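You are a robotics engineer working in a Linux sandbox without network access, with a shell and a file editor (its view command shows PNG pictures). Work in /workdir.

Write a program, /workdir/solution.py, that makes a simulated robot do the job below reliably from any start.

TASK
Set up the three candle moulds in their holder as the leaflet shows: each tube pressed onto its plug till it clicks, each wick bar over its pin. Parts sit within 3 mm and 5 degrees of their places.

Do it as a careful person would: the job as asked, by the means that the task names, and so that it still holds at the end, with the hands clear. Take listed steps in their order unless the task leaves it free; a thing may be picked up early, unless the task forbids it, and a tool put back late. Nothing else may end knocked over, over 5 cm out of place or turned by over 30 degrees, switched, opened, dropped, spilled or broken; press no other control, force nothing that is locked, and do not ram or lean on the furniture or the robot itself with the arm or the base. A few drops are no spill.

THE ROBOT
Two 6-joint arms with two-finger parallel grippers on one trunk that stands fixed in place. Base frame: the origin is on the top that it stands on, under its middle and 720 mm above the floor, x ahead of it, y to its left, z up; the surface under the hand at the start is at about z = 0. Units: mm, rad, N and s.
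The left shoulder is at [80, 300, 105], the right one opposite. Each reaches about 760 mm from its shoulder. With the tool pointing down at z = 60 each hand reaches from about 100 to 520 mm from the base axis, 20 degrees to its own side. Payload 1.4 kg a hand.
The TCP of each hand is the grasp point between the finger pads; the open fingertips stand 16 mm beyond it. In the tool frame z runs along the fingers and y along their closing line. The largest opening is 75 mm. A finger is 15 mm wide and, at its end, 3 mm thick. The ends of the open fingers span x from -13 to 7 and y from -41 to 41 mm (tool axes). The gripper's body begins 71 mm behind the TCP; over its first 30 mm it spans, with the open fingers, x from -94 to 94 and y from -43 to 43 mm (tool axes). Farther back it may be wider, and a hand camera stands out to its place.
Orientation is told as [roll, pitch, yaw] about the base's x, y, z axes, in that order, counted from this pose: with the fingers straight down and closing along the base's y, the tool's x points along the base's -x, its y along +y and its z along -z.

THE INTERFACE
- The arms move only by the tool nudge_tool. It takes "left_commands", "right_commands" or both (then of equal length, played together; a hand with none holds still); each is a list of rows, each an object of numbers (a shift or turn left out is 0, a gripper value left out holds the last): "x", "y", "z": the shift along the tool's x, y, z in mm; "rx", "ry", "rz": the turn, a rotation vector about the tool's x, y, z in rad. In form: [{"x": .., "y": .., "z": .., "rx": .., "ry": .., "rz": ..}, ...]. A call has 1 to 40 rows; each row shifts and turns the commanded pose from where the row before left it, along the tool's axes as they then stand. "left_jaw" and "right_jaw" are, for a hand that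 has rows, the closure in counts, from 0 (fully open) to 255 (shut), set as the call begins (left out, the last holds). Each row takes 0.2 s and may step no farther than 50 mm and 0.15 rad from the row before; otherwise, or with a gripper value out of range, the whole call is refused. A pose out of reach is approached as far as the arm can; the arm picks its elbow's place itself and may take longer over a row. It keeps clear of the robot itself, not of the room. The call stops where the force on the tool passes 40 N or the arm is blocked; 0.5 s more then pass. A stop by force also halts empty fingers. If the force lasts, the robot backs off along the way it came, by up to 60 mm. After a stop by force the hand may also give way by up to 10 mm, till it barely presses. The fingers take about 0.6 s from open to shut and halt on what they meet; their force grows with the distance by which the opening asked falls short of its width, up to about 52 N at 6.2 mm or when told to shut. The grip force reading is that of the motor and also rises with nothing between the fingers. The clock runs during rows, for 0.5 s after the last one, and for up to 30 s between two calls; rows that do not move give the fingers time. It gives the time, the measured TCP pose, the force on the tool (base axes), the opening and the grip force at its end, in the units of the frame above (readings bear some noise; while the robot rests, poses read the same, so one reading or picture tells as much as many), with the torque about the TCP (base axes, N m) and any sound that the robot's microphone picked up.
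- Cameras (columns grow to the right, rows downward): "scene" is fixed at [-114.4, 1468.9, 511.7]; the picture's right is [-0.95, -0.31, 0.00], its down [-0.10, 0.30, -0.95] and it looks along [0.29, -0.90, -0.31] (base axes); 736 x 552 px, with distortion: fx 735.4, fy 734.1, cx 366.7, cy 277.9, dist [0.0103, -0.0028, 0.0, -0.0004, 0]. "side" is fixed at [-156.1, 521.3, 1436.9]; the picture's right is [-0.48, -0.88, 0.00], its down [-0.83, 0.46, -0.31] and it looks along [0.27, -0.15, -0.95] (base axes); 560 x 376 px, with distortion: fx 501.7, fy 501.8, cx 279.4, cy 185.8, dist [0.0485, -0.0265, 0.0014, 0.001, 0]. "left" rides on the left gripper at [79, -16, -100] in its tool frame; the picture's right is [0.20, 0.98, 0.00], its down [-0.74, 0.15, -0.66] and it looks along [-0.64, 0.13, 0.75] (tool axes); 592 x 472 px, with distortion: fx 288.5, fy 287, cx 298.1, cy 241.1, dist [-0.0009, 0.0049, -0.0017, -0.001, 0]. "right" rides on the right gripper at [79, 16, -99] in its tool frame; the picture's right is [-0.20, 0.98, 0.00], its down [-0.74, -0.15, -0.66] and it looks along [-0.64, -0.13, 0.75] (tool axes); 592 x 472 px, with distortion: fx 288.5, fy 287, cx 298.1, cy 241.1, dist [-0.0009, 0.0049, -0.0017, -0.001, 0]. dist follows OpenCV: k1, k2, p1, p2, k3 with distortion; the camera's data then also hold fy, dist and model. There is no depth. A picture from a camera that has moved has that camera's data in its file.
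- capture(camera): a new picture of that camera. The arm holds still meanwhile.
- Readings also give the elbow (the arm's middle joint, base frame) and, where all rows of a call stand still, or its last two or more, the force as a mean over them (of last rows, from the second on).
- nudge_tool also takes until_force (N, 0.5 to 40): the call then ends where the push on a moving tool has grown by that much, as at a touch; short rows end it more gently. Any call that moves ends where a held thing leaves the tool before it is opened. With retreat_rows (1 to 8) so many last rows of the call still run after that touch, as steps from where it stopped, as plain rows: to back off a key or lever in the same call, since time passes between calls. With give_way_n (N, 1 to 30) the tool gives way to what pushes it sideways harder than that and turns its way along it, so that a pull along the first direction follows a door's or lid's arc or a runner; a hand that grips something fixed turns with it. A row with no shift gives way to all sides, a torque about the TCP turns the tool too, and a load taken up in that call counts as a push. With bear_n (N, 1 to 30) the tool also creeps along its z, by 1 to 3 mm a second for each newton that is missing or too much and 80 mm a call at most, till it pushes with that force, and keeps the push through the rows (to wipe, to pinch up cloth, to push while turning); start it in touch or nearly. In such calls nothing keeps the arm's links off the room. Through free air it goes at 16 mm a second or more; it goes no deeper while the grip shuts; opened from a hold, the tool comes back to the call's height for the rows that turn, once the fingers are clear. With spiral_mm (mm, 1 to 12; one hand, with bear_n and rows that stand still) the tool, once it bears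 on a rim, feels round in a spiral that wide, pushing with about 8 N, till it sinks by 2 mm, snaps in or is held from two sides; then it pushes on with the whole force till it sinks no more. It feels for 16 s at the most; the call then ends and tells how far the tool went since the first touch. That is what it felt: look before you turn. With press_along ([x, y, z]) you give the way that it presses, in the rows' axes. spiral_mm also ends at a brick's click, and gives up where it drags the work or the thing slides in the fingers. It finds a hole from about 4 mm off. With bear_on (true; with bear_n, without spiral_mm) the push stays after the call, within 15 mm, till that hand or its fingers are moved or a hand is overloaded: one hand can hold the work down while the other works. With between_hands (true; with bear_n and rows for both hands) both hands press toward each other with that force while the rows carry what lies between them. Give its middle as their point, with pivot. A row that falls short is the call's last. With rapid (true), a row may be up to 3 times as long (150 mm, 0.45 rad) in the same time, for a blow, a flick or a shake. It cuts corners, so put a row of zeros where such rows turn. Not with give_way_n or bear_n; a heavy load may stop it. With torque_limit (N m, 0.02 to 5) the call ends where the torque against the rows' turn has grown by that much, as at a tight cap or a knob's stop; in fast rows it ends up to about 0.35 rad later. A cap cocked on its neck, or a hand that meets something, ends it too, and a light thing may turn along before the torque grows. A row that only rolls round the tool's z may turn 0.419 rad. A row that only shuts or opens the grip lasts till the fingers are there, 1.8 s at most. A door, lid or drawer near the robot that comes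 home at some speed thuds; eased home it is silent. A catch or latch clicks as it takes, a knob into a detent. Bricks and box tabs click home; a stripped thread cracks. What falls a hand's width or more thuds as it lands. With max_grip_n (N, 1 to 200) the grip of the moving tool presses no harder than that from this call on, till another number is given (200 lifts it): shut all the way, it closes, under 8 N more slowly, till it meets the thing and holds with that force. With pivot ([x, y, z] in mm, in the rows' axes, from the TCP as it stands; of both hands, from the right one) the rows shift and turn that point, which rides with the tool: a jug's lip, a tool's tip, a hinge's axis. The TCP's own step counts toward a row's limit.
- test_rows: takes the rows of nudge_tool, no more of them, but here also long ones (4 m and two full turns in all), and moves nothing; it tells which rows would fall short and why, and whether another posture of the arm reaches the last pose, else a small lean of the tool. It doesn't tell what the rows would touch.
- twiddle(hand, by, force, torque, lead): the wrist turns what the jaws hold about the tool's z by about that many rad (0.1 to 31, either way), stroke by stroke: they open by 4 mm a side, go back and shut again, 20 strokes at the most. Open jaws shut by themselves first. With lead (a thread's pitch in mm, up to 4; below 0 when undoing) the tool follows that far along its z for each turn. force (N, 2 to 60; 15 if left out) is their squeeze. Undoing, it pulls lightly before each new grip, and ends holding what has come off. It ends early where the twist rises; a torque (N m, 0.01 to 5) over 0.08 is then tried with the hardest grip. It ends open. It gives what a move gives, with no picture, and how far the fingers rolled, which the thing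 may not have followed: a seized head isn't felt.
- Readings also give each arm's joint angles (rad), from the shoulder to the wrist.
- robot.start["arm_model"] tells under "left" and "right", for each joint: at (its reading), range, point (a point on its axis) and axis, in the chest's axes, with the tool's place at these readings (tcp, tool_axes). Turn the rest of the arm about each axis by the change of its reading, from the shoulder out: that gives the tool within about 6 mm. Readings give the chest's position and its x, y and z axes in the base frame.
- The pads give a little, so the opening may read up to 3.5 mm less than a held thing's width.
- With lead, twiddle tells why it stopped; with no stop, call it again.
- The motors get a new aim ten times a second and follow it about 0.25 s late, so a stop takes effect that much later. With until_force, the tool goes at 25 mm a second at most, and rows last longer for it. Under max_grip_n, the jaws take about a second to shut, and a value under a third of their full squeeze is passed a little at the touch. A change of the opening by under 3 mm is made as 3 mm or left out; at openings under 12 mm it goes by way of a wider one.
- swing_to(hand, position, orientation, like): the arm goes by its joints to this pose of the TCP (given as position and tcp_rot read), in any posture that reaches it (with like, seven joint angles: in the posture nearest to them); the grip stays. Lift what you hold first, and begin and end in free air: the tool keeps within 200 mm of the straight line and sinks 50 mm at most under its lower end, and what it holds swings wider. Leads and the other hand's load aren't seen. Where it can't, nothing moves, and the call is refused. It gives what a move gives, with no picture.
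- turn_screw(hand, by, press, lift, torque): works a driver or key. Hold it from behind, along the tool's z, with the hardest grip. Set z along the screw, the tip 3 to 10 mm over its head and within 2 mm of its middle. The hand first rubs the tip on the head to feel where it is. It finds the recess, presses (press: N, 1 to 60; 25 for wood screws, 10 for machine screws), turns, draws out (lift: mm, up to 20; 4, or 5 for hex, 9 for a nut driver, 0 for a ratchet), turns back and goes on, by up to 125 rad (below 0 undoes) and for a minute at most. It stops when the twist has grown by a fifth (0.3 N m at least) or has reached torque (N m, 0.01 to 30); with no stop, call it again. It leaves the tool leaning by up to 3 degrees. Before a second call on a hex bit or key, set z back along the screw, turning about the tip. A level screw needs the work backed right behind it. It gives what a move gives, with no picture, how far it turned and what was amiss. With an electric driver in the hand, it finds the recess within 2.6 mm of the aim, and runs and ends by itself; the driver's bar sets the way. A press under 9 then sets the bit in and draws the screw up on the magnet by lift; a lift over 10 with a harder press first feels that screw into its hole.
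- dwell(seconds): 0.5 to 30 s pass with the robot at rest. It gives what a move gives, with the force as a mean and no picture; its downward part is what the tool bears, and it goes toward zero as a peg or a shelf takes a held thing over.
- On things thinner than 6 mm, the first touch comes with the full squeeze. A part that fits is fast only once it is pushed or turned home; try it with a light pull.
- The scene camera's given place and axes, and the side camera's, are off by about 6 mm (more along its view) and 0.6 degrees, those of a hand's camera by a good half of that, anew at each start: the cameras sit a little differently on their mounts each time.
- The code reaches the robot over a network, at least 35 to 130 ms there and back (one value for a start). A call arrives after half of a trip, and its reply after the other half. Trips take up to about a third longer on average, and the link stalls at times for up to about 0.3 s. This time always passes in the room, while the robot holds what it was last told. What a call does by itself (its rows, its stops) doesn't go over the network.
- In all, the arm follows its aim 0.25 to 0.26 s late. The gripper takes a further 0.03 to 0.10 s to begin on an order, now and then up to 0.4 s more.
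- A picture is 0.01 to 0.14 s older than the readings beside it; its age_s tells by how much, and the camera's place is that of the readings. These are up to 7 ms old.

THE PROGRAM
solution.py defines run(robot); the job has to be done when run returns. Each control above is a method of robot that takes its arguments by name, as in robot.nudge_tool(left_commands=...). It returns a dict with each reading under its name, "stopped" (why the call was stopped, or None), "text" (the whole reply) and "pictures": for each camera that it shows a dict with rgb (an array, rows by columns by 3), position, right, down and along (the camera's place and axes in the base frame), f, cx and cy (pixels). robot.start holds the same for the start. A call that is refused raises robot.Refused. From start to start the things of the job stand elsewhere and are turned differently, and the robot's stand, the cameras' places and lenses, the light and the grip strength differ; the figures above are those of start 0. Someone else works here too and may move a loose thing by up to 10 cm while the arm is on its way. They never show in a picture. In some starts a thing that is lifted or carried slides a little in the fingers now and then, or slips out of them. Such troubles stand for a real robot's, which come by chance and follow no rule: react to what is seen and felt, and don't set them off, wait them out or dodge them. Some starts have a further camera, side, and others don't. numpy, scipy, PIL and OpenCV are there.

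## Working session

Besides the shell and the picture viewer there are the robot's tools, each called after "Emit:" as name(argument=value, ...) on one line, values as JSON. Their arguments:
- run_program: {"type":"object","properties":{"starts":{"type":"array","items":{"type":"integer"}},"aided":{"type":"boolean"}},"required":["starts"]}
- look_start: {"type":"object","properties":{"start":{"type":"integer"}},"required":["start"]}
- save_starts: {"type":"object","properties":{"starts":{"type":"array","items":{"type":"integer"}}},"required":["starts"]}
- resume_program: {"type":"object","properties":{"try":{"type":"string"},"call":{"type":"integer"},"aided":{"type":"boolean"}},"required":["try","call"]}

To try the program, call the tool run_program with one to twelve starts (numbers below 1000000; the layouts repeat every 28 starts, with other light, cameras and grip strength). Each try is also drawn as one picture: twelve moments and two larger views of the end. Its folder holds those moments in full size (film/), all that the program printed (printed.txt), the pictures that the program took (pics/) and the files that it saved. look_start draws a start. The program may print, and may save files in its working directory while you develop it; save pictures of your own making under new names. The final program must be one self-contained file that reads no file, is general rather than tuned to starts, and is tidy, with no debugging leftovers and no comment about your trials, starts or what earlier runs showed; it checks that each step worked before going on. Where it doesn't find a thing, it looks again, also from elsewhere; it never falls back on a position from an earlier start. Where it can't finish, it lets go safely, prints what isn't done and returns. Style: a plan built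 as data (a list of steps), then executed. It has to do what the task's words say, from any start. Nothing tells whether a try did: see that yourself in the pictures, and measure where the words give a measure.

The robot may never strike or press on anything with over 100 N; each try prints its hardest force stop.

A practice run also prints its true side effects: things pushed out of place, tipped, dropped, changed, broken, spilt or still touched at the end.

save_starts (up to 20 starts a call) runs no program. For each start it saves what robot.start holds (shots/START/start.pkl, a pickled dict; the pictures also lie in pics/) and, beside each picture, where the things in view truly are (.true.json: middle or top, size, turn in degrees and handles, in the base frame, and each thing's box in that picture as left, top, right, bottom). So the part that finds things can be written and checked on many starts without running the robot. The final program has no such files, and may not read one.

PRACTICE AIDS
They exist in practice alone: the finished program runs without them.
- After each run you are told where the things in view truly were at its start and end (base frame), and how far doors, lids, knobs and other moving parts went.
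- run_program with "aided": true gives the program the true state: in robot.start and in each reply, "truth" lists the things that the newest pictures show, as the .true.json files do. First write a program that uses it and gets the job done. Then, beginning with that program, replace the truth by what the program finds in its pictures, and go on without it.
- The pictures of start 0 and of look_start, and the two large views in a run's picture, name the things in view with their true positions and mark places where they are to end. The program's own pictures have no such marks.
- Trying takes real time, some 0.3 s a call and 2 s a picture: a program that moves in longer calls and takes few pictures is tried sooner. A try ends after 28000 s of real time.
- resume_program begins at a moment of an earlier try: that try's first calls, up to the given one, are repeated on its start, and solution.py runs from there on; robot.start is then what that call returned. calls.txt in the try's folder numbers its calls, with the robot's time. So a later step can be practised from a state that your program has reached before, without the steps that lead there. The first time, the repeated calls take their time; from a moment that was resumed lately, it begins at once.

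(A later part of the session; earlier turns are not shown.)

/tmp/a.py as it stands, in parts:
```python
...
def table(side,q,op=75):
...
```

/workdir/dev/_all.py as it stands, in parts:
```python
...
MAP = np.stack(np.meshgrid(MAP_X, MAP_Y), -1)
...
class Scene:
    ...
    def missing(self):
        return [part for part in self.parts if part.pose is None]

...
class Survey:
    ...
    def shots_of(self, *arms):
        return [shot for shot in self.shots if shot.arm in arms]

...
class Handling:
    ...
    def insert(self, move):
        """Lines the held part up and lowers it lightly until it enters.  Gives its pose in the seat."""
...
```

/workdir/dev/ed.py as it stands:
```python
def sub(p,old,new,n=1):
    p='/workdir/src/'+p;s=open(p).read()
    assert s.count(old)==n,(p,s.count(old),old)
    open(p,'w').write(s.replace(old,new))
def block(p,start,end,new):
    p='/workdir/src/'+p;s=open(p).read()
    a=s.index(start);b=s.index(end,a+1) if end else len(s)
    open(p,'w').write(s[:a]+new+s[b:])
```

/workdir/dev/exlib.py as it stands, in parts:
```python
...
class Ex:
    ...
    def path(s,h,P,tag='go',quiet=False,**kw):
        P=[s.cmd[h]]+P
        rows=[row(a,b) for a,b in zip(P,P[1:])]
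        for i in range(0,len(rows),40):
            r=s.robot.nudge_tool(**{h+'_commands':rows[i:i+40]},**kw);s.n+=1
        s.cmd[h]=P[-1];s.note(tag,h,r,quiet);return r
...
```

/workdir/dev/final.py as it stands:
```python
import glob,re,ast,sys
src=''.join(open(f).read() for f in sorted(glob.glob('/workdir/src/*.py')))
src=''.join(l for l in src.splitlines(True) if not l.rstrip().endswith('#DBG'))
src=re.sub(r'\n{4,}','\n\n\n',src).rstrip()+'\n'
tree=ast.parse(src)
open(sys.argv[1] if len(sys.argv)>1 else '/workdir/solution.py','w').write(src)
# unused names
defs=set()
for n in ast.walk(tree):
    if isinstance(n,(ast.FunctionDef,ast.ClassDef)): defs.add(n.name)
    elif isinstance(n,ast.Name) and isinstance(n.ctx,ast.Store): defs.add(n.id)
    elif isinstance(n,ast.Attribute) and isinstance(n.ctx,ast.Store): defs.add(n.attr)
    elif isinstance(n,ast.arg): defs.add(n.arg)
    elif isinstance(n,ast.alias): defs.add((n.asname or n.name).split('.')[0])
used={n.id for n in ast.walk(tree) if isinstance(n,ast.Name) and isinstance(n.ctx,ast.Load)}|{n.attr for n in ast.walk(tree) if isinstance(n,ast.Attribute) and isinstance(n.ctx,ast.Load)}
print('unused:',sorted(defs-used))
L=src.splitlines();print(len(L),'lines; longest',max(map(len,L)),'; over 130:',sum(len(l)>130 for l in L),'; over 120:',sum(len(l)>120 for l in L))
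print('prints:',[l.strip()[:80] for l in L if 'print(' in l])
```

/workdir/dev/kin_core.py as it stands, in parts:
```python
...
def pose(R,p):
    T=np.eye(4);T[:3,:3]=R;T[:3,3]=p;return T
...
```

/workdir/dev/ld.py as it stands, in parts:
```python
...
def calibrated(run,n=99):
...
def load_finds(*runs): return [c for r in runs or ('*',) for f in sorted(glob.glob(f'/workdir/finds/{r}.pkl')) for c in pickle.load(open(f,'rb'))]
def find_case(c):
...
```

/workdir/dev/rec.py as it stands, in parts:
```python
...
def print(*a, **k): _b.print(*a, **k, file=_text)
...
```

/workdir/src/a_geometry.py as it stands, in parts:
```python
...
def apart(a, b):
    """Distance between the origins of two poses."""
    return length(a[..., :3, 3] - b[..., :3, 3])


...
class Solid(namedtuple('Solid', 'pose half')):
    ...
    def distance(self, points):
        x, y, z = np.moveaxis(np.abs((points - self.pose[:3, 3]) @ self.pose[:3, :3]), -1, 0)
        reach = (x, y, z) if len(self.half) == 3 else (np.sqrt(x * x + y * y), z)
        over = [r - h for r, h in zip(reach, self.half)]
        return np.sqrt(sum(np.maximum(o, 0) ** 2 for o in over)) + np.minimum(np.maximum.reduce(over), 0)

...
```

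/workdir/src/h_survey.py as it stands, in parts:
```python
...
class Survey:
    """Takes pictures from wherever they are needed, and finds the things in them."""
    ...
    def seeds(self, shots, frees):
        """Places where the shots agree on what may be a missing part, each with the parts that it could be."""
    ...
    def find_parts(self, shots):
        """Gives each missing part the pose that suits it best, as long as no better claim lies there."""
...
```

View /workdir/pics/a.png

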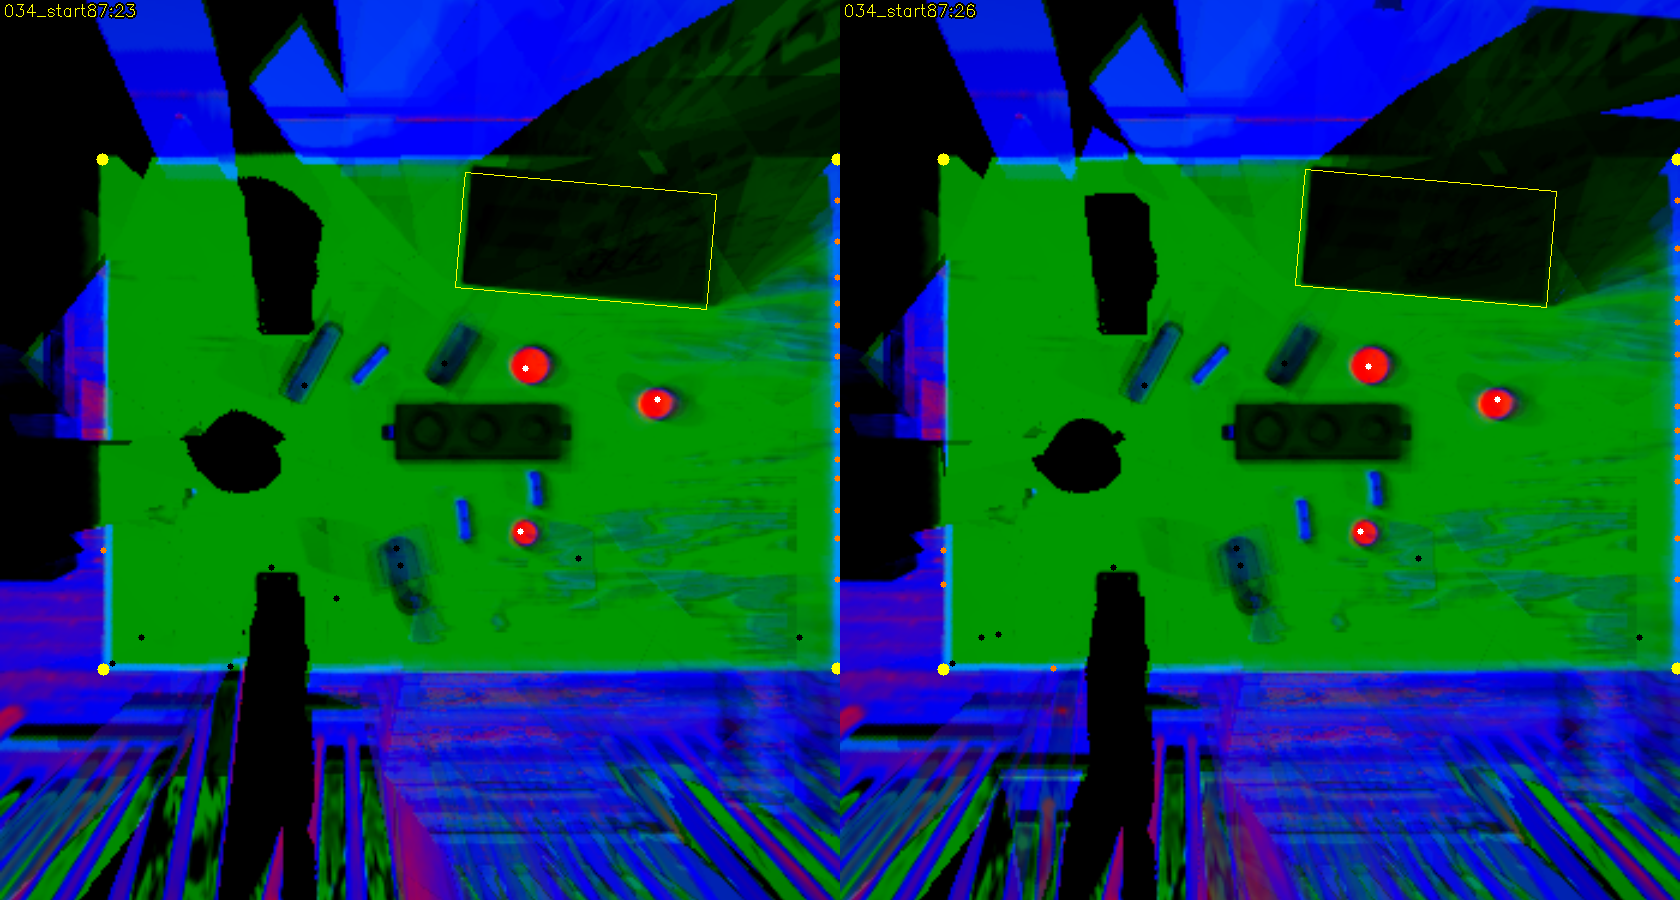

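```bash
cd /workdir; grep -n "def distance" -A12 src/a_geometry.py; cat > /tmp/e.py <<'E'
import sys;sys.path.insert(0,'/workdir/dev')
from ed import *
block('h_survey.py','    def peaks(self, share):','    def seeds(',
'''    def peaks(self, share):
        """Places on the table, short of its rim, where a map stands out most from its surroundings."""
        peaks = (share > .3) & (share == cv2.dilate(share, np.ones((9, 9))))
        contrast = share - cv2.GaussianBlur(share, (0, 0), 12)
        places = MAP[peaks][np.argsort(-contrast[peaks])]
        return places[self.scene.table.distance(np.insert(places, Z, -25, 1)) < -12][:14]

''')
E
python3 /tmp/e.py; cat > dev/o8.py <<'E'
from ld import *
def old(self, share):
    peaks = (share > .3) & (share == cv2.dilate(share, np.ones((9, 9))))
    places = MAP[peaks][np.argsort(-share[peaks])]
    return places[self.scene.table.distance(np.c_[places, 0 * places[:, 0]]) < 1][:14]
new=Survey.peaks
cs=load_finds()[int(sys.argv[1])::2];print(len(cs))
t=[0,0];bad=0
for i,c in enumerate(cs):
    r=[]
    for k,f in enumerate((old,new)):
        Survey.peaks=f;scene,sv=find_case(c);miss=scene.missing();t0=time.time();sv.find_parts(sv.shots);t[k]+=time.time()-t0
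        r.append({p.name:p.pose for p in miss})
    for n in r[0]:
        a,b=r[0][n],r[1][n]
        if (a is None)!=(b is None) or (a is not None and apart(a,b)>4): bad+=1;print(i,c.get('run'),n,None if a is None else a[:3,3],None if b is None else b[:3,3],flush=True)
print('differences',bad,t)
E
cd dev; export OMP_NUM_THREADS=1; python3 -c "import ld"; (timeout 500 python3 o8.py 0 > /tmp/a1.txt 2>&1 & sleep 2; timeout 500 python3 o8.py 1 > /tmp/a2.txt 2>&1; wait); cat /tmp/a1.txt /tmp/a2.txt
```

```text
108:    def distance(self, points):
109-        x, y, z = np.moveaxis(np.abs((points - self.pose[:3, 3]) @ self.pose[:3, :3]), -1, 0)
110-        reach = (x, y, z) if len(self.half) == 3 else (np.sqrt(x * x + y * y), z)
111-        over = [r - h for r, h in zip(reach, self.half)]
112-        return np.sqrt(sum(np.maximum(o, 0) ** 2 for o in over)) + np.minimum(np.maximum.reduce(over), 0)
113-
114-    def corners(self):
115-        """Points whose convex hull is the solid."""
116-        if len(self.half) == 3:
117-            return apply(self.pose, np.array(list(itertools.product((-1, 1), repeat=3))) * self.half)
118-        radius, height = self.half
119-        return apply(self.pose, np.vstack([ring(radius, z, 24)[:, 0] for z in (-height, height)]))
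120-
86
differences 0 [151.3376932144165, 146.1648726463318]
85
differences 0 [217.07997465133667, 192.25341081619263]
```

```bash
cd /workdir; cat > dev/o9.py <<'E'
from ld import *
for a in sys.argv[1:]:
    run,n=a.split(':')
    scene,sv=calibrated(run,int(n));t=time.time();sv.find_parts(sv.shots_of(*scene.arms))
    print(a,round(time.time()-t),' '.join(f"{p.name[:2]}{p.name.split()[1][0]}:{max([f.score for f in sv.finds if f.pose is p.pose],default=0):.2f}" for p in scene.parts),[p.pose[:2,3].round() for p in scene.bars if p.pose is not None],flush=True)
E
cd dev; export OMP_NUM_THREADS=1; (python3 o9.py 034_start87:23 032_start87:23 034_start1004:23 034_start1006:23 030_start80:23 030_start81:23 > /tmp/a1.txt 2>&1 & sleep 2; python3 o9.py 034_start1018:23 030_start83:23 030_start84:23 030_start85:23 030_start92:23 030_start77:23 > /tmp/a2.txt 2>&1; wait); cat /tmp/a1.txt /tmp/a2.txt
```

```text
034_start87:23 27 stp:0.84 mip:0.85 slp:0.79 stt:0.90 mit:0.79 slt:0.91 lob:0.85 mib:0.82 shb:0.80 [array([ 217., -142.]), array([370., 113.]), array([491.,  63.])]
032_start87:23 33 stp:0.78 mip:0.78 slp:0.81 stt:0.90 mit:0.79 slt:0.91 lob:0.89 mib:0.86 shb:0.89 [array([ 214., -142.]), array([370., 114.]), array([491.,  62.])]
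034_start1004:23 16 stp:0.81 mip:0.85 slp:0.72 stt:0.89 mit:0.86 slt:0.93 lob:0.90 mib:0.93 shb:0.91 [array([494.,  95.]), array([408., 308.]), array([356., 240.])]
034_start1006:23 17 stp:0.91 mip:0.80 slp:0.77 stt:0.88 mit:0.90 slt:0.90 lob:0.93 mib:0.93 shb:0.84 [array([ 151., -163.]), array([ 458., -118.]), array([489.,  -7.])]
030_start80:23 20 stp:0.82 mip:0.85 slp:0.76 stt:0.90 mit:0.82 slt:0.92 lob:0.94 mib:0.92 shb:0.90 [array([494.,  95.]), array([408., 308.]), array([356., 240.])]
030_start81:23 15 stp:0.92 mip:0.81 slp:0.80 stt:0.90 mit:0.97 slt:0.89 lob:0.93 mib:0.94 shb:0.91 [array([598., 288.]), array([176., 140.]), array([438., -33.])]
034_start1018:23 14 stp:0.84 mip:0.81 slp:0.79 stt:0.90 mit:0.89 slt:0.90 lob:0.94 mib:0.81 shb:0.92 [array([151., 417.]), array([467., 243.]), array([292.,   3.])]
030_start83:23 16 stp:0.81 mip:0.82 slp:0.72 stt:0.88 mit:0.85 slt:0.89 lob:0.88 mib:0.92 shb:0.85 [array([ 107., -445.]), array([381., -70.]), array([ 385., -315.])]
030_start84:23 16 stp:0.91 mip:0.76 slp:0.84 stt:0.87 mit:0.97 slt:0.92 lob:0.95 mib:0.84 shb:0.94 [array([439.,  83.]), array([201., 301.]), array([174., 146.])]
030_start85:23 24 stp:0.84 mip:0.81 slp:0.88 stt:0.90 mit:0.92 slt:0.79 lob:0.96 mib:0.92 shb:0.94 [array([567., 198.]), array([257., 301.]), array([  19., -122.])]
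030_start92:23 26 stp:0.81 mip:0.88 slp:0.77 stt:0.94 mit:0.92 slt:0.92 lob:0.92 mib:0.95 shb:0.89 [array([  31., -157.]), array([166.,  36.]), array([ 364., -184.])]
030_start77:23 16 stp:0.91 mip:0.88 slp:0.69 stt:0.87 mit:0.93 slt:0.66 lob:0.92 mib:0.84 shb:0.85 [array([459., 127.]), array([232., 194.]), array([345., -45.])]
```

```bash
cd /workdir; cp -r src bak/src_k; python3 dev/final.py; wc -l solution.py; awk 'length>120' solution.py | wc -l; grep -n -i "dbg\|pickle\|open(\|truth" solution.py; python3 -m pyflakes solution.py 2>&1 | head; head -40 solution.py
```

```text
unused: ['_', 'run']
2204 lines; longest 120 ; over 130: 0 ; over 120: 0
prints: ['print(f\'Trouble in the step "{step.aim}": {trouble}\')', "print('Not done:', '; '.join(step.aim for step in plan[:-1] or plan))", "print('The three moulds are set up.')"]
2204 solution.py
0
python3.13: No module named pyflakes
"""Sets up three candle moulds: plugs into the holder, tubes onto the plugs, bars over the pins.

Lengths are in mm and angles in rad.  A pose is a 4 x 4 matrix; most functions also take stacks of them.
"""
import contextlib
import copy
import functools
import itertools
from collections import namedtuple

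import cv2
import numpy as np
from scipy.sparse.csgraph import dijkstra
from scipy.spatial.transform import Rotation

DEG = np.pi / 180
X, Y, Z = range(3)


class Trouble(Exception):
    """A step did not work out, but may do so when it is tried afresh."""


class OutOfView(Trouble):
    """A picture cannot show enough of a thing to tell anything about it."""


class Blocked(Trouble):
    """An arm does not get to where it is sent."""


class NoWay(Blocked):
    """That is known beforehand, so the arm has not moved."""


# ---------------------------------------------------------------- geometry

def shift(x=0., y=0., z=0.):
    offset = np.stack(np.broadcast_arrays(x, y, z), -1)
    pose = np.tile(np.eye(4), offset.shape[:-1] + (1, 1))
```

Emit:
run_program(starts=[99,100,101,102,103,104,105,106,107,108,109,115])

```text
start 99: the program ran to its end; ended at 932 s after 426 calls; force stops 0; side effects: none; picture: runs/035_start99/film.png
truly, at the start (base frame, mm): slim mould plug middle [258.0, 153.0, 84.0], turned -86.0 degrees; short wick bar middle [380.0, -108.0, 9.0], turned 140.0 degrees; middle mould plug middle [707.0, 483.0, 69.0], turned -69.0 degrees; middle wick bar middle [268.0, 343.0, 9.0], turned -10.0 degrees; stout mould plug middle [570.0, 276.0, 54.0], turned 58.0 degrees; long wick bar middle [392.0, -20.0, 9.0], turned -92.0 degrees; slim mould tube middle [136.0, 16.0, 18.0], turned -123.0 degrees; middle mould tube middle [64.0, -113.0, 23.0], turned -23.0 degrees; stout mould tube middle [267.0, -180.0, 27.0], turned 114.0 degrees; leaflet middle [746.0, 50.0, 133.0], turned -128.0 degrees
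truly, at the end (base frame, mm): slim mould plug middle [432.0, 176.0, 98.0], turned -50.0 degrees; short wick bar middle [432.0, 177.0, 160.0], turned -135.0 degrees; middle mould plug middle [371.0, 118.0, 83.0], turned -154.0 degrees; middle wick bar middle [370.0, 117.0, 130.0], turned -135.0 degrees; stout mould plug middle [307.0, 53.0, 68.0], turned -42.0 degrees; long wick bar middle [308.0, 53.0, 100.0], turned -136.0 degrees; slim mould tube middle [432.0, 176.0, 92.0], turned -151.0 degrees; middle mould tube middle [371.0, 118.0, 77.0], turned 15.0 degrees; stout mould tube middle [307.0, 53.0, 62.0], turned 30.0 degrees
Trouble in the step "press the middle tube onto its plug": the middle tube has slipped out of the fingers
The three moulds are set up.

start 100: the program ran to its end; ended at 864 s after 389 calls; force stops 0; side effects: none; picture: runs/035_start100/film.png
truly, at the start (base frame, mm): slim mould plug middle [452.0, 561.0, 84.0], turned 15.0 degrees; short wick bar middle [376.0, 55.0, 9.0], turned -65.0 degrees; middle mould plug middle [542.0, 305.0, 69.0], turned 44.0 degrees; middle wick bar middle [646.0, 315.0, 9.0], turned 70.0 degrees; stout mould plug middle [600.0, 419.0, 54.0], turned 74.0 degrees; long wick bar middle [338.0, 475.0, 9.0], turned 105.0 degrees; slim mould tube middle [141.0, 161.0, 18.0], turned 70.0 degrees; middle mould tube middle [173.0, -78.0, 23.0], turned -82.0 degrees; stout mould tube middle [316.0, 275.0, 27.0], turned -68.0 degrees; leaflet middle [639.0, 49.0, 133.0], turned -131.0 degrees
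truly, at the end (base frame, mm): slim mould plug middle [432.0, 248.0, 98.0], turned 64.0 degrees; short wick bar middle [432.0, 247.0, 160.0], turned -136.0 degrees; middle mould plug middle [371.0, 187.0, 83.0], turned 86.0 degrees; middle wick bar middle [370.0, 186.0, 130.0], turned 45.0 degrees; stout mould plug middle [307.0, 123.0, 68.0], turned -3.0 degrees; long wick bar middle [306.0, 123.0, 100.0], turned 45.0 degrees; slim mould tube middle [432.0, 248.0, 92.0], turned 15.0 degrees; middle mould tube middle [371.0, 187.0, 77.0], turned 150.0 degrees; stout mould tube middle [307.0, 123.0, 62.0], turned 84.0 degrees; leaflet middle [-164.0, -756.0, 133.0], turned -135.0 degrees
The three moulds are set up.

start 101: the program ran to its end; ended at 795 s after 389 calls; force stops 0; side effects: none; picture: runs/035_start101/film.png
truly, at the start (base frame, mm): slim mould plug middle [391.0, -230.0, 84.0], turned 75.0 degrees; short wick bar middle [204.0, -136.0, 9.0], turned -105.0 degrees; middle mould plug middle [160.0, -6.0, 69.0], turned 134.0 degrees; middle wick bar middle [127.0, -175.0, 9.0], turned -83.0 degrees; stout mould plug middle [294.0, 101.0, 54.0], turned 9.0 degrees; long wick bar middle [432.0, -353.0, 9.0], turned 18.0 degrees; slim mould tube middle [314.0, -662.0, 18.0], turned -81.0 degrees; middle mould tube middle [312.0, -430.0, 23.0], turned -93.0 degrees; stout mould tube middle [193.0, -438.0, 27.0], turned -178.0 degrees; leaflet middle [555.0, -40.0, 133.0], turned -85.0 degrees
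truly, at the end (base frame, mm): slim mould plug middle [279.0, -170.0, 98.0], turned 56.0 degrees; short wick bar middle [279.0, -170.0, 160.0], turned -90.0 degrees; middle mould plug middle [279.0, -255.0, 83.0], turned 66.0 degrees; middle wick bar middle [278.0, -256.0, 130.0], turned -90.0 degrees; stout mould plug middle [280.0, -345.0, 68.0], turned -86.0 degrees; long wick bar middle [281.0, -344.0, 100.0], turned -90.0 degrees; slim mould tube middle [279.0, -170.0, 92.0], turned 60.0 degrees; middle mould tube middle [279.0, -255.0, 77.0], turned -79.0 degrees; stout mould tube middle [280.0, -345.0, 62.0], turned -180.0 degrees; flower block middle [225.0, 835.0, 9.0], turned -90.0 degrees
The three moulds are set up.

start 102: the program ran to its end; ended at 1007 s after 475 calls; force stops 0; side effects: none; picture: runs/035_start102/film.png
truly, at the start (base frame, mm): slim mould plug middle [589.0, 21.0, 84.0], turned -69.0 degrees; short wick bar middle [293.0, 189.0, 9.0], turned 15.0 degrees; middle mould plug middle [780.0, 195.0, 69.0], turned -3.0 degrees; middle wick bar middle [527.0, 92.0, 9.0], turned -29.0 degrees; stout mould plug middle [746.0, -38.0, 54.0], turned -124.0 degrees; long wick bar middle [526.0, 222.0, 9.0], turned 169.0 degrees; slim mould tube middle [207.0, -205.0, 18.0], turned 91.0 degrees; middle mould tube middle [391.0, -96.0, 23.0], turned 2.0 degrees; stout mould tube middle [227.0, -56.0, 27.0], turned 15.0 degrees; leaflet middle [632.0, -250.0, 133.0], turned -180.0 degrees
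truly, at the end (base frame, mm): slim mould plug middle [430.0, 21.0, 98.0], turned -129.0 degrees; short wick bar middle [430.0, 20.0, 160.0], turned 0.0 degrees; middle mould plug middle [345.0, 21.0, 83.0], turned 63.0 degrees; middle wick bar middle [346.0, 21.0, 130.0], turned -1.0 degrees; stout mould plug middle [254.0, 20.0, 68.0], turned -63.0 degrees; long wick bar middle [253.0, 20.0, 100.0], turned -180.0 degrees; slim mould tube middle [430.0, 21.0, 92.0], turned -126.0 degrees; middle mould tube middle [345.0, 21.0, 77.0], turned 15.0 degrees; stout mould tube middle [254.0, 20.0, 62.0], turned 92.0 degrees; leaflet middle [632.0, -250.0, 133.0], turned -180.0 degrees
Trouble in the step "put the stout plug into its pocket": the stout plug cannot be put down as it is held
Trouble in the step "press the slim tube onto its plug": the slim tube is not seen where it should be
The three moulds are set up.

start 103: the program ran to its end; ended at 915 s after 419 calls; force stops 0; side effects: none; picture: runs/035_start103/film.png
truly, at the start (base frame, mm): slim mould plug middle [577.0, 505.0, 84.0], turned -123.0 degrees; short wick bar middle [389.0, -118.0, 9.0], turned -105.0 degrees; middle mould plug middle [508.0, 365.0, 69.0], turned -91.0 degrees; middle wick bar middle [480.0, 147.0, 9.0], turned 56.0 degrees; stout mould plug middle [336.0, 317.0, 54.0], turned -88.0 degrees; long wick bar middle [227.0, 258.0, 9.0], turned -46.0 degrees; slim mould tube middle [328.0, 53.0, 65.0], turned 112.0 degrees; middle mould tube middle [348.0, -24.0, 23.0], turned -126.0 degrees; stout mould tube middle [0.0, -130.0, 27.0], turned -166.0 degrees; leaflet middle [651.0, 43.0, 133.0], turned -128.0 degrees
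truly, at the end (base frame, mm): slim mould plug middle [360.0, 177.0, 98.0], turned 148.0 degrees; short wick bar middle [360.0, 177.0, 160.0], turned -135.0 degrees; middle mould plug middle [300.0, 118.0, 83.0], turned -80.0 degrees; middle wick bar middle [300.0, 118.0, 130.0], turned 44.0 degrees; stout mould plug middle [236.0, 54.0, 68.0], turned 123.0 degrees; long wick bar middle [236.0, 54.0, 100.0], turned -135.0 degrees; slim mould tube middle [360.0, 177.0, 92.0], turned 158.0 degrees; middle mould tube middle [300.0, 118.0, 77.0], turned 30.0 degrees; stout mould tube middle [236.0, 54.0, 62.0], turned -46.0 degrees
Trouble in the step "lay the middle bar over its pin": the middle bar does not sit as it should
The three moulds are set up.

start 104: the program ran to its end; ended at 869 s after 388 calls; force stops 0; side effects: none; picture: runs/035_start104/film.png
truly, at the start (base frame, mm): slim mould plug middle [577.0, 179.0, 84.0], turned 92.0 degrees; short wick bar middle [255.0, 196.0, 9.0], turned 78.0 degrees; middle mould plug middle [636.0, 390.0, 69.0], turned 145.0 degrees; middle wick bar middle [303.0, 366.0, 9.0], turned 41.0 degrees; stout mould plug middle [589.0, 315.0, 54.0], turned -122.0 degrees; long wick bar middle [412.0, 23.0, 9.0], turned -84.0 degrees; slim mould tube middle [333.0, -65.0, 18.0], turned -137.0 degrees; middle mould tube middle [187.0, -7.0, 23.0], turned 105.0 degrees; stout mould tube middle [337.0, -208.0, 27.0], turned -150.0 degrees; leaflet middle [670.0, 37.0, 133.0], turned -136.0 degrees
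truly, at the end (base frame, mm): slim mould plug middle [430.0, 177.0, 98.0], turned 138.0 degrees; short wick bar middle [429.0, 178.0, 160.0], turned -136.0 degrees; middle mould plug middle [370.0, 117.0, 83.0], turned 23.0 degrees; middle wick bar middle [370.0, 117.0, 130.0], turned 45.0 degrees; stout mould plug middle [307.0, 54.0, 68.0], turned 122.0 degrees; long wick bar middle [307.0, 55.0, 100.0], turned -135.0 degrees; slim mould tube middle [430.0, 177.0, 93.0], turned -150.0 degrees; middle mould tube middle [370.0, 117.0, 77.0], turned 41.0 degrees; stout mould tube middle [307.0, 54.0, 62.0], turned 150.0 degrees
The three moulds are set up.

start 105: the program ran to its end; ended at 834 s after 371 calls; force stops 0; side effects: none; picture: runs/035_start105/film.png
truly, at the start (base frame, mm): slim mould plug middle [267.0, 374.0, 84.0], turned -91.0 degrees; short wick bar middle [343.0, -45.0, 9.0], turned 91.0 degrees; middle mould plug middle [465.0, 285.0, 69.0], turned -46.0 degrees; middle wick bar middle [231.0, 195.0, 9.0], turned 121.0 degrees; stout mould plug middle [622.0, 377.0, 54.0], turned 138.0 degrees; long wick bar middle [457.0, 126.0, 9.0], turned -95.0 degrees; slim mould tube middle [247.0, -179.0, 18.0], turned -78.0 degrees; middle mould tube middle [299.0, -115.0, 23.0], turned -44.0 degrees; stout mould tube middle [110.0, -37.0, 27.0], turned 155.0 degrees; leaflet middle [606.0, -13.0, 133.0], turned -139.0 degrees
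truly, at the end (base frame, mm): slim mould plug middle [360.0, 176.0, 98.0], turned -152.0 degrees; short wick bar middle [360.0, 177.0, 160.0], turned 45.0 degrees; middle mould plug middle [300.0, 117.0, 83.0], turned -153.0 degrees; middle wick bar middle [300.0, 118.0, 130.0], turned 45.0 degrees; stout mould plug middle [236.0, 53.0, 68.0], turned 27.0 degrees; long wick bar middle [237.0, 53.0, 100.0], turned -135.0 degrees; slim mould tube middle [360.0, 176.0, 92.0], turned -75.0 degrees; middle mould tube middle [300.0, 117.0, 77.0], turned 105.0 degrees; stout mould tube middle [236.0, 53.0, 62.0], turned 24.0 degrees
The three moulds are set up.

start 106: the program ran to its end; ended at 958 s after 425 calls; force stops 0; side effects: none; picture: runs/035_start106/film.png
truly, at the start (base frame, mm): slim mould plug middle [623.0, 441.0, 84.0], turned -58.0 degrees; short wick bar middle [419.0, 278.0, 9.0], turned -157.0 degrees; middle mould plug middle [557.0, 127.0, 69.0], turned -40.0 degrees; middle wick bar middle [137.0, 133.0, 9.0], turned -81.0 degrees; stout mould plug middle [544.0, 286.0, 54.0], turned -127.0 degrees; long wick bar middle [160.0, -5.0, 9.0], turned 10.0 degrees; slim mould tube middle [334.0, -77.0, 18.0], turned 23.0 degrees; middle mould tube middle [318.0, -204.0, 23.0], turned -116.0 degrees; stout mould tube middle [276.0, 309.0, 27.0], turned -46.0 degrees; leaflet middle [653.0, -32.0, 133.0], turned -123.0 degrees
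truly, at the end (base frame, mm): slim mould plug middle [432.0, 177.0, 98.0], turned -138.0 degrees; short wick bar middle [431.0, 176.0, 160.0], turned -135.0 degrees; middle mould plug middle [371.0, 117.0, 83.0], turned -127.0 degrees; middle wick bar middle [371.0, 118.0, 130.0], turned -134.0 degrees; stout mould plug middle [308.0, 53.0, 68.0], turned 123.0 degrees; long wick bar middle [308.0, 53.0, 100.0], turned -135.0 degrees; slim mould tube middle [432.0, 177.0, 92.0], turned -150.0 degrees; middle mould tube middle [371.0, 117.0, 77.0], turned 3.0 degrees; stout mould tube middle [308.0, 53.0, 62.0], turned 70.0 degrees
Trouble in the step "press the middle tube onto its plug": the middle tube has slipped out of the fingers
The three moulds are set up.

start 107: the program ran to its end; ended at 819 s after 370 calls; force stops 0; side effects: none; picture: runs/035_start107/film.png
truly, at the start (base frame, mm): slim mould plug middle [436.0, 400.0, 84.0], turned -5.0 degrees; short wick bar middle [398.0, -42.0, 9.0], turned 58.0 degrees; middle mould plug middle [360.0, 351.0, 69.0], turned -155.0 degrees; middle wick bar middle [542.0, 220.0, 9.0], turned -90.0 degrees; stout mould plug middle [656.0, 358.0, 54.0], turned -35.0 degrees; long wick bar middle [534.0, 419.0, 9.0], turned 94.0 degrees; slim mould tube middle [159.0, 188.0, 18.0], turned 124.0 degrees; middle mould tube middle [145.0, -16.0, 23.0], turned -120.0 degrees; stout mould tube middle [278.0, 284.0, 27.0], turned 89.0 degrees; leaflet middle [683.0, 61.0, 133.0], turned -126.0 degrees
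truly, at the end (base frame, mm): slim mould plug middle [432.0, 248.0, 98.0], turned -77.0 degrees; short wick bar middle [432.0, 249.0, 160.0], turned 45.0 degrees; middle mould plug middle [370.0, 187.0, 83.0], turned -171.0 degrees; middle wick bar middle [370.0, 188.0, 130.0], turned 45.0 degrees; stout mould plug middle [307.0, 124.0, 68.0], turned -11.0 degrees; long wick bar middle [308.0, 124.0, 100.0], turned -136.0 degrees; slim mould tube middle [432.0, 248.0, 92.0], turned 0.0 degrees; middle mould tube middle [370.0, 187.0, 77.0], turned 74.0 degrees; stout mould tube middle [307.0, 124.0, 62.0], turned -135.0 degrees
The three moulds are set up.

start 108: the program ran to its end; ended at 890 s after 406 calls; force stops 0; side effects: none; picture: runs/035_start108/film.png
truly, at the start (base frame, mm): slim mould plug middle [634.0, 216.0, 84.0], turned 155.0 degrees; short wick bar middle [356.0, 239.0, 9.0], turned -121.0 degrees; middle mould plug middle [543.0, 331.0, 69.0], turned -45.0 degrees; middle wick bar middle [408.0, 307.0, 9.0], turned -84.0 degrees; stout mould plug middle [334.0, 497.0, 54.0], turned 64.0 degrees; long wick bar middle [493.0, 94.0, 9.0], turned 146.0 degrees; slim mould tube middle [416.0, 8.0, 18.0], turned -87.0 degrees; middle mould tube middle [232.0, 169.0, 50.0], turned -53.0 degrees; stout mould tube middle [142.0, 113.0, 27.0], turned -143.0 degrees; leaflet middle [707.0, 3.0, 133.0], turned -130.0 degrees
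truly, at the end (base frame, mm): slim mould plug middle [466.0, 213.0, 98.0], turned 79.0 degrees; short wick bar middle [466.0, 214.0, 160.0], turned -135.0 degrees; middle mould plug middle [406.0, 151.0, 83.0], turned 0.0 degrees; middle wick bar middle [405.0, 151.0, 130.0], turned -135.0 degrees; stout mould plug middle [343.0, 88.0, 68.0], turned -41.0 degrees; long wick bar middle [344.0, 88.0, 100.0], turned 45.0 degrees; slim mould tube middle [466.0, 213.0, 92.0], turned -90.0 degrees; middle mould tube middle [406.0, 151.0, 77.0], turned 22.0 degrees; stout mould tube middle [343.0, 88.0, 62.0], turned -42.0 degrees
The three moulds are set up.

start 109: the program ran to its end; ended at 1041 s after 460 calls; force stops 0; side effects: none; picture: runs/035_start109/film.png
truly, at the start (base frame, mm): slim mould plug middle [526.0, 72.0, 84.0], turned 31.0 degrees; short wick bar middle [437.0, -33.0, 9.0], turned -66.0 degrees; middle mould plug middle [649.0, 362.0, 69.0], turned 130.0 degrees; middle wick bar middle [177.0, 137.0, 9.0], turned -177.0 degrees; stout mould plug middle [437.0, 311.0, 54.0], turned 7.0 degrees; long wick bar middle [597.0, 286.0, 9.0], turned -139.0 degrees; slim mould tube middle [301.0, 238.0, 18.0], turned -77.0 degrees; middle mould tube middle [301.0, -50.0, 23.0], turned -2.0 degrees; stout mould tube middle [217.0, 41.0, 27.0], turned 81.0 degrees
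truly, at the end (base frame, mm): slim mould plug middle [466.0, 213.0, 98.0], turned 106.0 degrees; short wick bar middle [466.0, 213.0, 160.0], turned -135.0 degrees; middle mould plug middle [406.0, 153.0, 83.0], turned 174.0 degrees; middle wick bar middle [406.0, 153.0, 130.0], turned 44.0 degrees; stout mould plug middle [342.0, 88.0, 68.0], turned 53.0 degrees; long wick bar middle [341.0, 89.0, 100.0], turned -135.0 degrees; slim mould tube middle [466.0, 213.0, 92.0], turned -151.0 degrees; middle mould tube middle [406.0, 153.0, 77.0], turned 149.0 degrees; stout mould tube middle [342.0, 88.0, 62.0], turned -91.0 degrees
Trouble in the step "lay the middle bar over its pin": not found: middle bar
Trouble in the step "lay the middle bar over its pin": not found: middle bar
The three moulds are set up.

start 115: the program ran to its end; ended at 925 s after 426 calls; force stops 0; side effects: none; picture: runs/035_start115/film.png
truly, at the start (base frame, mm): slim mould plug middle [472.0, 138.0, 84.0], turned -25.0 degrees; short wick bar middle [489.0, 64.0, 9.0], turned -98.0 degrees; middle mould plug middle [691.0, -77.0, 69.0], turned -43.0 degrees; middle wick bar middle [368.0, 115.0, 9.0], turned -97.0 degrees; stout mould plug middle [481.0, -141.0, 54.0], turned 153.0 degrees; long wick bar middle [214.0, -141.0, 9.0], turned 132.0 degrees; slim mould tube middle [118.0, -138.0, 18.0], turned 118.0 degrees; middle mould tube middle [344.0, -156.0, 23.0], turned -57.0 degrees; stout mould tube middle [263.0, 180.0, 27.0], turned -104.0 degrees; leaflet middle [584.0, -352.0, 133.0], turned -175.0 degrees
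truly, at the end (base frame, mm): slim mould plug middle [479.0, -30.0, 98.0], turned -83.0 degrees; short wick bar middle [478.0, -31.0, 160.0], turned 0.0 degrees; middle mould plug middle [395.0, -29.0, 83.0], turned 99.0 degrees; middle wick bar middle [395.0, -29.0, 130.0], turned 180.0 degrees; stout mould plug middle [305.0, -31.0, 68.0], turned 153.0 degrees; long wick bar middle [305.0, -30.0, 100.0], turned -180.0 degrees; slim mould tube middle [479.0, -30.0, 92.0], turned -153.0 degrees; middle mould tube middle [395.0, -29.0, 77.0], turned 15.0 degrees; stout mould tube middle [305.0, -31.0, 62.0], turned -15.0 degrees; leaflet middle [584.0, -352.0, 133.0], turned -175.0 degrees
Trouble in the step "press the slim tube onto its plug": the slim tube cannot be put down as it is held
The three moulds are set up.
```

```bash
cd /workdir; cp solution.py bak/solution_035.py; sed -n 183,270p src/c_things.py; ls runs/035_start109/pics | grep png | tail -75 | tr '\n' ' '; grep -n "snap" src/*.py | cut -c1-140; tail -3 runs/035_start104/calls.txt; ls runs/035_start104
```

```text
                          flanks(radius, 2, FLANGE - 1, eye, 5), flanks(PIN_RADIUS, 30, self.height - 5, eye, 22)])


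class Tube(Part):
    """The origin is its middle, and z is its axis."""
    colour, entry, push, has_clicked = GREY, SPIGOT - FLANGE, 28., False
    turns = np.vstack([Plug.turns, Plug.turns @ DOWN])

    def __init__(self, plug):
        super().__init__(plug.mould)
        self.name, self.half = f'{self.mould.name} tube', self.mould.tube_length / 2
        self.seat, self.base = plug.seat @ shift(z=FLANGE + self.half), Stack(*plug.base.things, plug)
        self.lift, self.tip = 2 * self.half + PIN_OVER_TUBE + 15, shift(z=-self.half)
        self.solids = [cylinder(self.tube_radius, -self.half, self.half)]
        self.beads = np.vstack([hoop(self.tube_radius - 6, z, 8) for z in np.linspace(5 - self.half, self.half - 5, 9)])
        self.rests = [self.resting(np.eye(4)), self.resting(turn(Y, np.pi / 2))]
        width, top = 2 * self.tube_radius, self.half - 20
        self.holds = joined(self.holds_across(width, np.arange(top, -4, -10.), range(-90, 91, 8), 4),
                            self.holds_across(width, [0, top], range(-90, 91, 15), 12, cost=12))

    @property
    def leeway(self):
        """Before its click a tube stands about 2.4 mm too high."""
        return 3, 2.5 if self.has_clicked else 1., 3 * DEG, np.inf

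    def judge(self, height, tilt):
        return np.abs(height) / 40, only((tilt > 0) & (tilt < 65), np.abs(tilt - 14) / 6 + np.maximum(0, tilt - 40))

    def shows_rim_only(self, pose):
        """Standing, its side mirrors the table."""
        return not self.shows_heading(pose)

    def edges(self, eye):
        rims = [ring(self.tube_radius - wall, z, 48) for z in (-self.half, self.half) for wall in (0, TUBE_WALL)]
        return np.vstack(rims + [flanks(self.tube_radius, 2 - self.half, self.half - 2, eye, 30)])


class Bar(Part):
    """The origin lies under the hole, level with the soles of its feet, and x runs along it."""
    colour, is_round, lift, entry, release, back_off = WOOD, False, PIN_OVER_TUBE + 14, PIN_OVER_TUBE, 3., 32.
    turns, tip, leeway = turn(Z, np.array([0, np.pi])), shift(z=BAR_FOOT), (3, 2.5, 4 * DEG, 3 * DEG)
    askew = [(shift(z=12) @ turn(Z, yaw * DEG) @ turn(X, roll * DEG) @ shift(z=-12), 9. * (abs(yaw) + abs(roll)) / 20)
             for yaw in (0, -24, 24) for roll in (0, -18, 18)]

    def __init__(self, plug, tube):
        super().__init__(plug.mould)
        self.name, self.span = f'{self.mould.bar_name} bar', 2 * self.mould.plug_radius + 14
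        self.seat, self.base = tube.seat @ shift(z=tube.half - BAR_FOOT), Stack(plug, tube)
        x, y = self.span / 2, BAR_WIDTH / 2
        self.solids = [box((-x, -y, BAR_FOOT), (x, y, BAR_HEIGHT)),
                       box((-x, -y, 0), (8 - x, y, BAR_FOOT)), box((x - 8, -y, 0), (x, y, BAR_FOOT))]
        self.beads = beads((6 - x, 0, 9), (x - 6, 0, 9), 11, 8)
        self.rests = [np.eye(4)]
        profile = [(x, BAR_HEIGHT), (x, 0), (x - 6.5, 0), (x - 8, 4), (x - 8, BAR_FOOT)]
        profile += [(-along, up) for along, up in profile[::-1]]
        lines = [((a[0], side, a[1]), (b[0], side, b[1]))
                 for side in (-y, y) for a, b in zip(profile, np.roll(profile, 1, 0))]
        lines += [((a[0], -y, a[1]), (a[0], y, a[1])) for a in profile]
        self.samples = np.vstack([segment(a, b, int(length(np.subtract(a, b)) ** .5 * 2)) for a, b in lines]
                                 + [ring(2.3, z, 12) for z in (BAR_FOOT, BAR_HEIGHT)])
        self.fits_lengthwise, tilts = self.span < WIDEST - 8, range(-50, 66, 5)
        self.holds = self.holds_across(BAR_WIDTH, [15], tilts, 10)
        if self.fits_lengthwise:
            self.holds = joined(self.holds, self.holds_across(self.span, [12], tilts, 10, turn(Z, np.pi / 2)))

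    def fallen(self):
        """It is turned upright about its length if the fingers span that, and else by standing it on one end."""
        tilts = [quarter + tilt for quarter in range(-180, 180, 90) for tilt in (0, 20, 33, 40, 45, 50, 57, 70)]
        end = self.span / 2
        ways = [(BAR_HEIGHT, shift(end - 5, 0, BAR_HEIGHT / 2) @ turn(X, roll)) for roll in (-np.pi / 2, np.pi / 2)]
        ways += [(BAR_WIDTH, shift(x, 0, z)) for x, z in ((9 - end, 10), (0, 12), (end - 9, 10))]
        if self.fits_lengthwise:
            ways += [(self.span, shift(z=10) @ turn(Z, np.pi / 2))]
        holds = [self.holds_across(width, [0], tilts, 15, frame, 3) for width, frame in ways]
        rotations = [turn(axis, angle * DEG) for axis, angle in ((X, 90), (X, -90), (Y, 90), (Y, -90), (X, 180))]
        return [self.resting(rotation) for rotation in rotations], holds

    def widest_in_seat(self, width):
        """Fingertips beside the bar may dip into the tube, and have to stay clear of its wall."""
        return WIDEST if width > self.span - 5 else 2 * (self.tube_radius - TUBE_WALL) - 12

    def judge(self, height, tilt):
        return np.minimum(np.abs(tilt - 10) / 15, 4), only(np.abs(tilt) < 66, 0)

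    def edges(self, eye):
        return self.samples


257_left.png 262_left.png 264_left.png 266_left.png 280_left.png 283_left.png 286_left.png 289_left.png 294_left.png 297_left.png 306_left.png 309_left.png 312_left.png 316_left.png 318_left.png 320_left.png 327_left.png 343_left.png 346_left.png 349_left.png 351_left.png 358_left.png 360_left.png 362_left.png 371_left.png 375_left.png 379_left.png 381_left.png 383_left.png 385_left.png 387_left.png 390_left.png 393_left.png 396_left.png 398_left.png 401_left.png 403_left.png 405_left.png 407_left.png 409_left.png 411_left.png 413_left.png 416_left.png 419_left.png 421_left.png 423_left.png 425_left.png 427_left.png 429_left.png 432_left.png 434_left.png 436_left.png 438_left.png 440_left.png 443_left.png 445_left.png 448_left.png 450_left.png 453_left.png 455_left.png 459_left.png 461_left.png 463_left.png 471_left.png 475_left.png 477_left.png 480_left.png 485_left.png 490_left.png 492_left.png 494_left.png 500_left.png 502_left.png 505_left.png 507_left.png src/j_handling.py:207:                is_last, before, lasting = 'snap' in arm.heard, lasting, min(force, .2 / length(give))
src/j_handling.py:214:        tube.has_clicked |= 'snap' in arm.heard
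386 861.2 s nudge_tool
387 861.2 s capture
388 869.0 s nudge_tool
calls.txt
film
film.png
pics
printed.txt
solution.py
```

View /workdir/runs/035_start109/film.png

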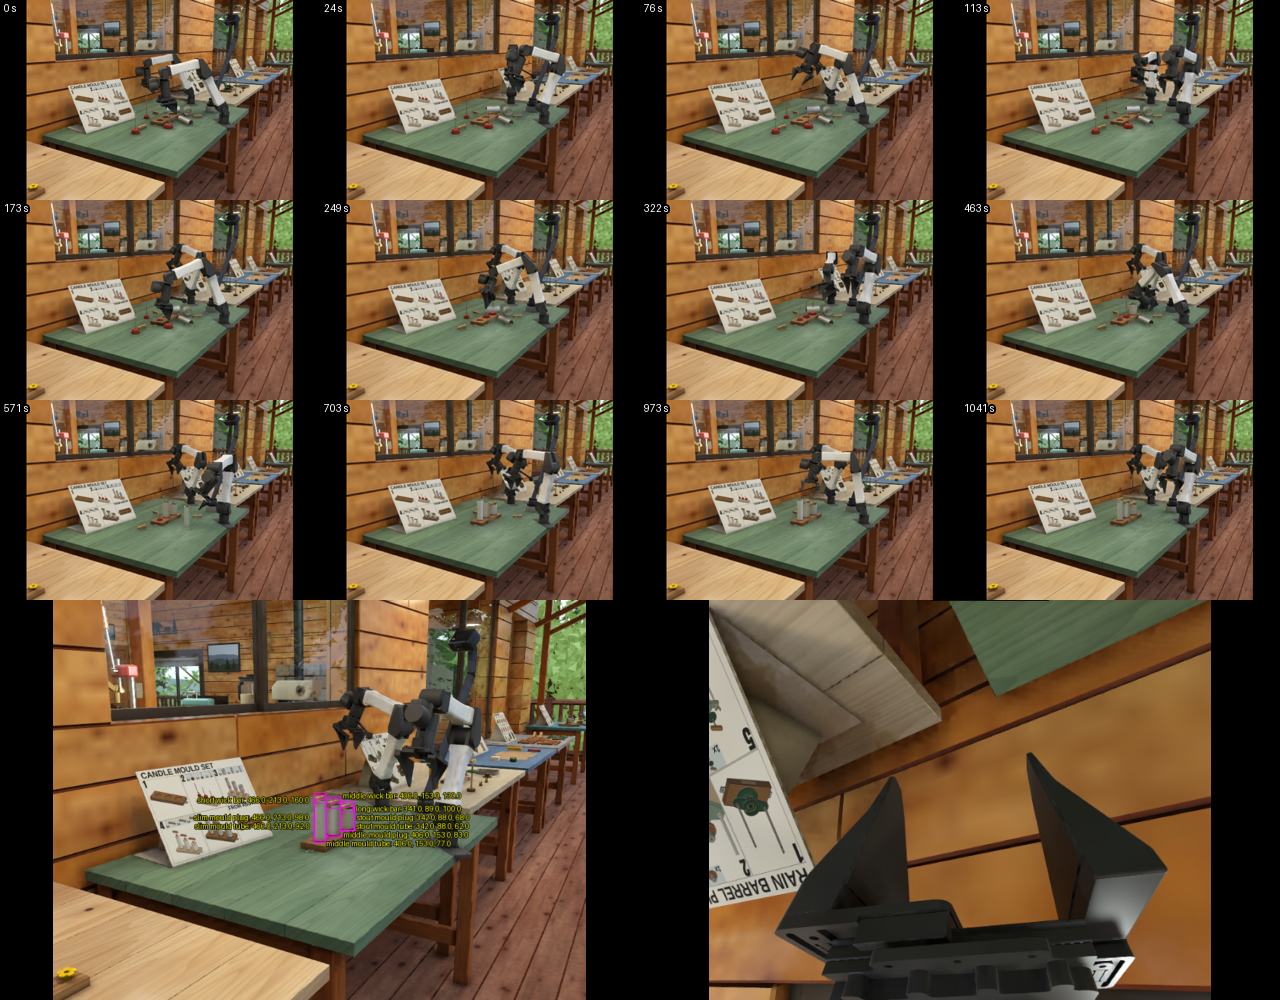

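```bash
cd /workdir; python3 - <<'E'
import cv2,numpy as np
fs=[379,381,383,385,387,390,393,396,398,401,403,405,413,416,419,445,448,450,453,455]
ims=[]
for f in fs:
    im=cv2.resize(cv2.imread(f'runs/035_start109/pics/{f}_left.png'),(385,307),interpolation=cv2.INTER_AREA);cv2.putText(im,str(f),(3,16),0,.6,(0,255,255),2);ims.append(im)
cv2.imwrite('pics/a.png',np.vstack([np.hstack(ims[i:i+5]) for i in range(0,20,5)]))
E
```

```text
(no output)
```

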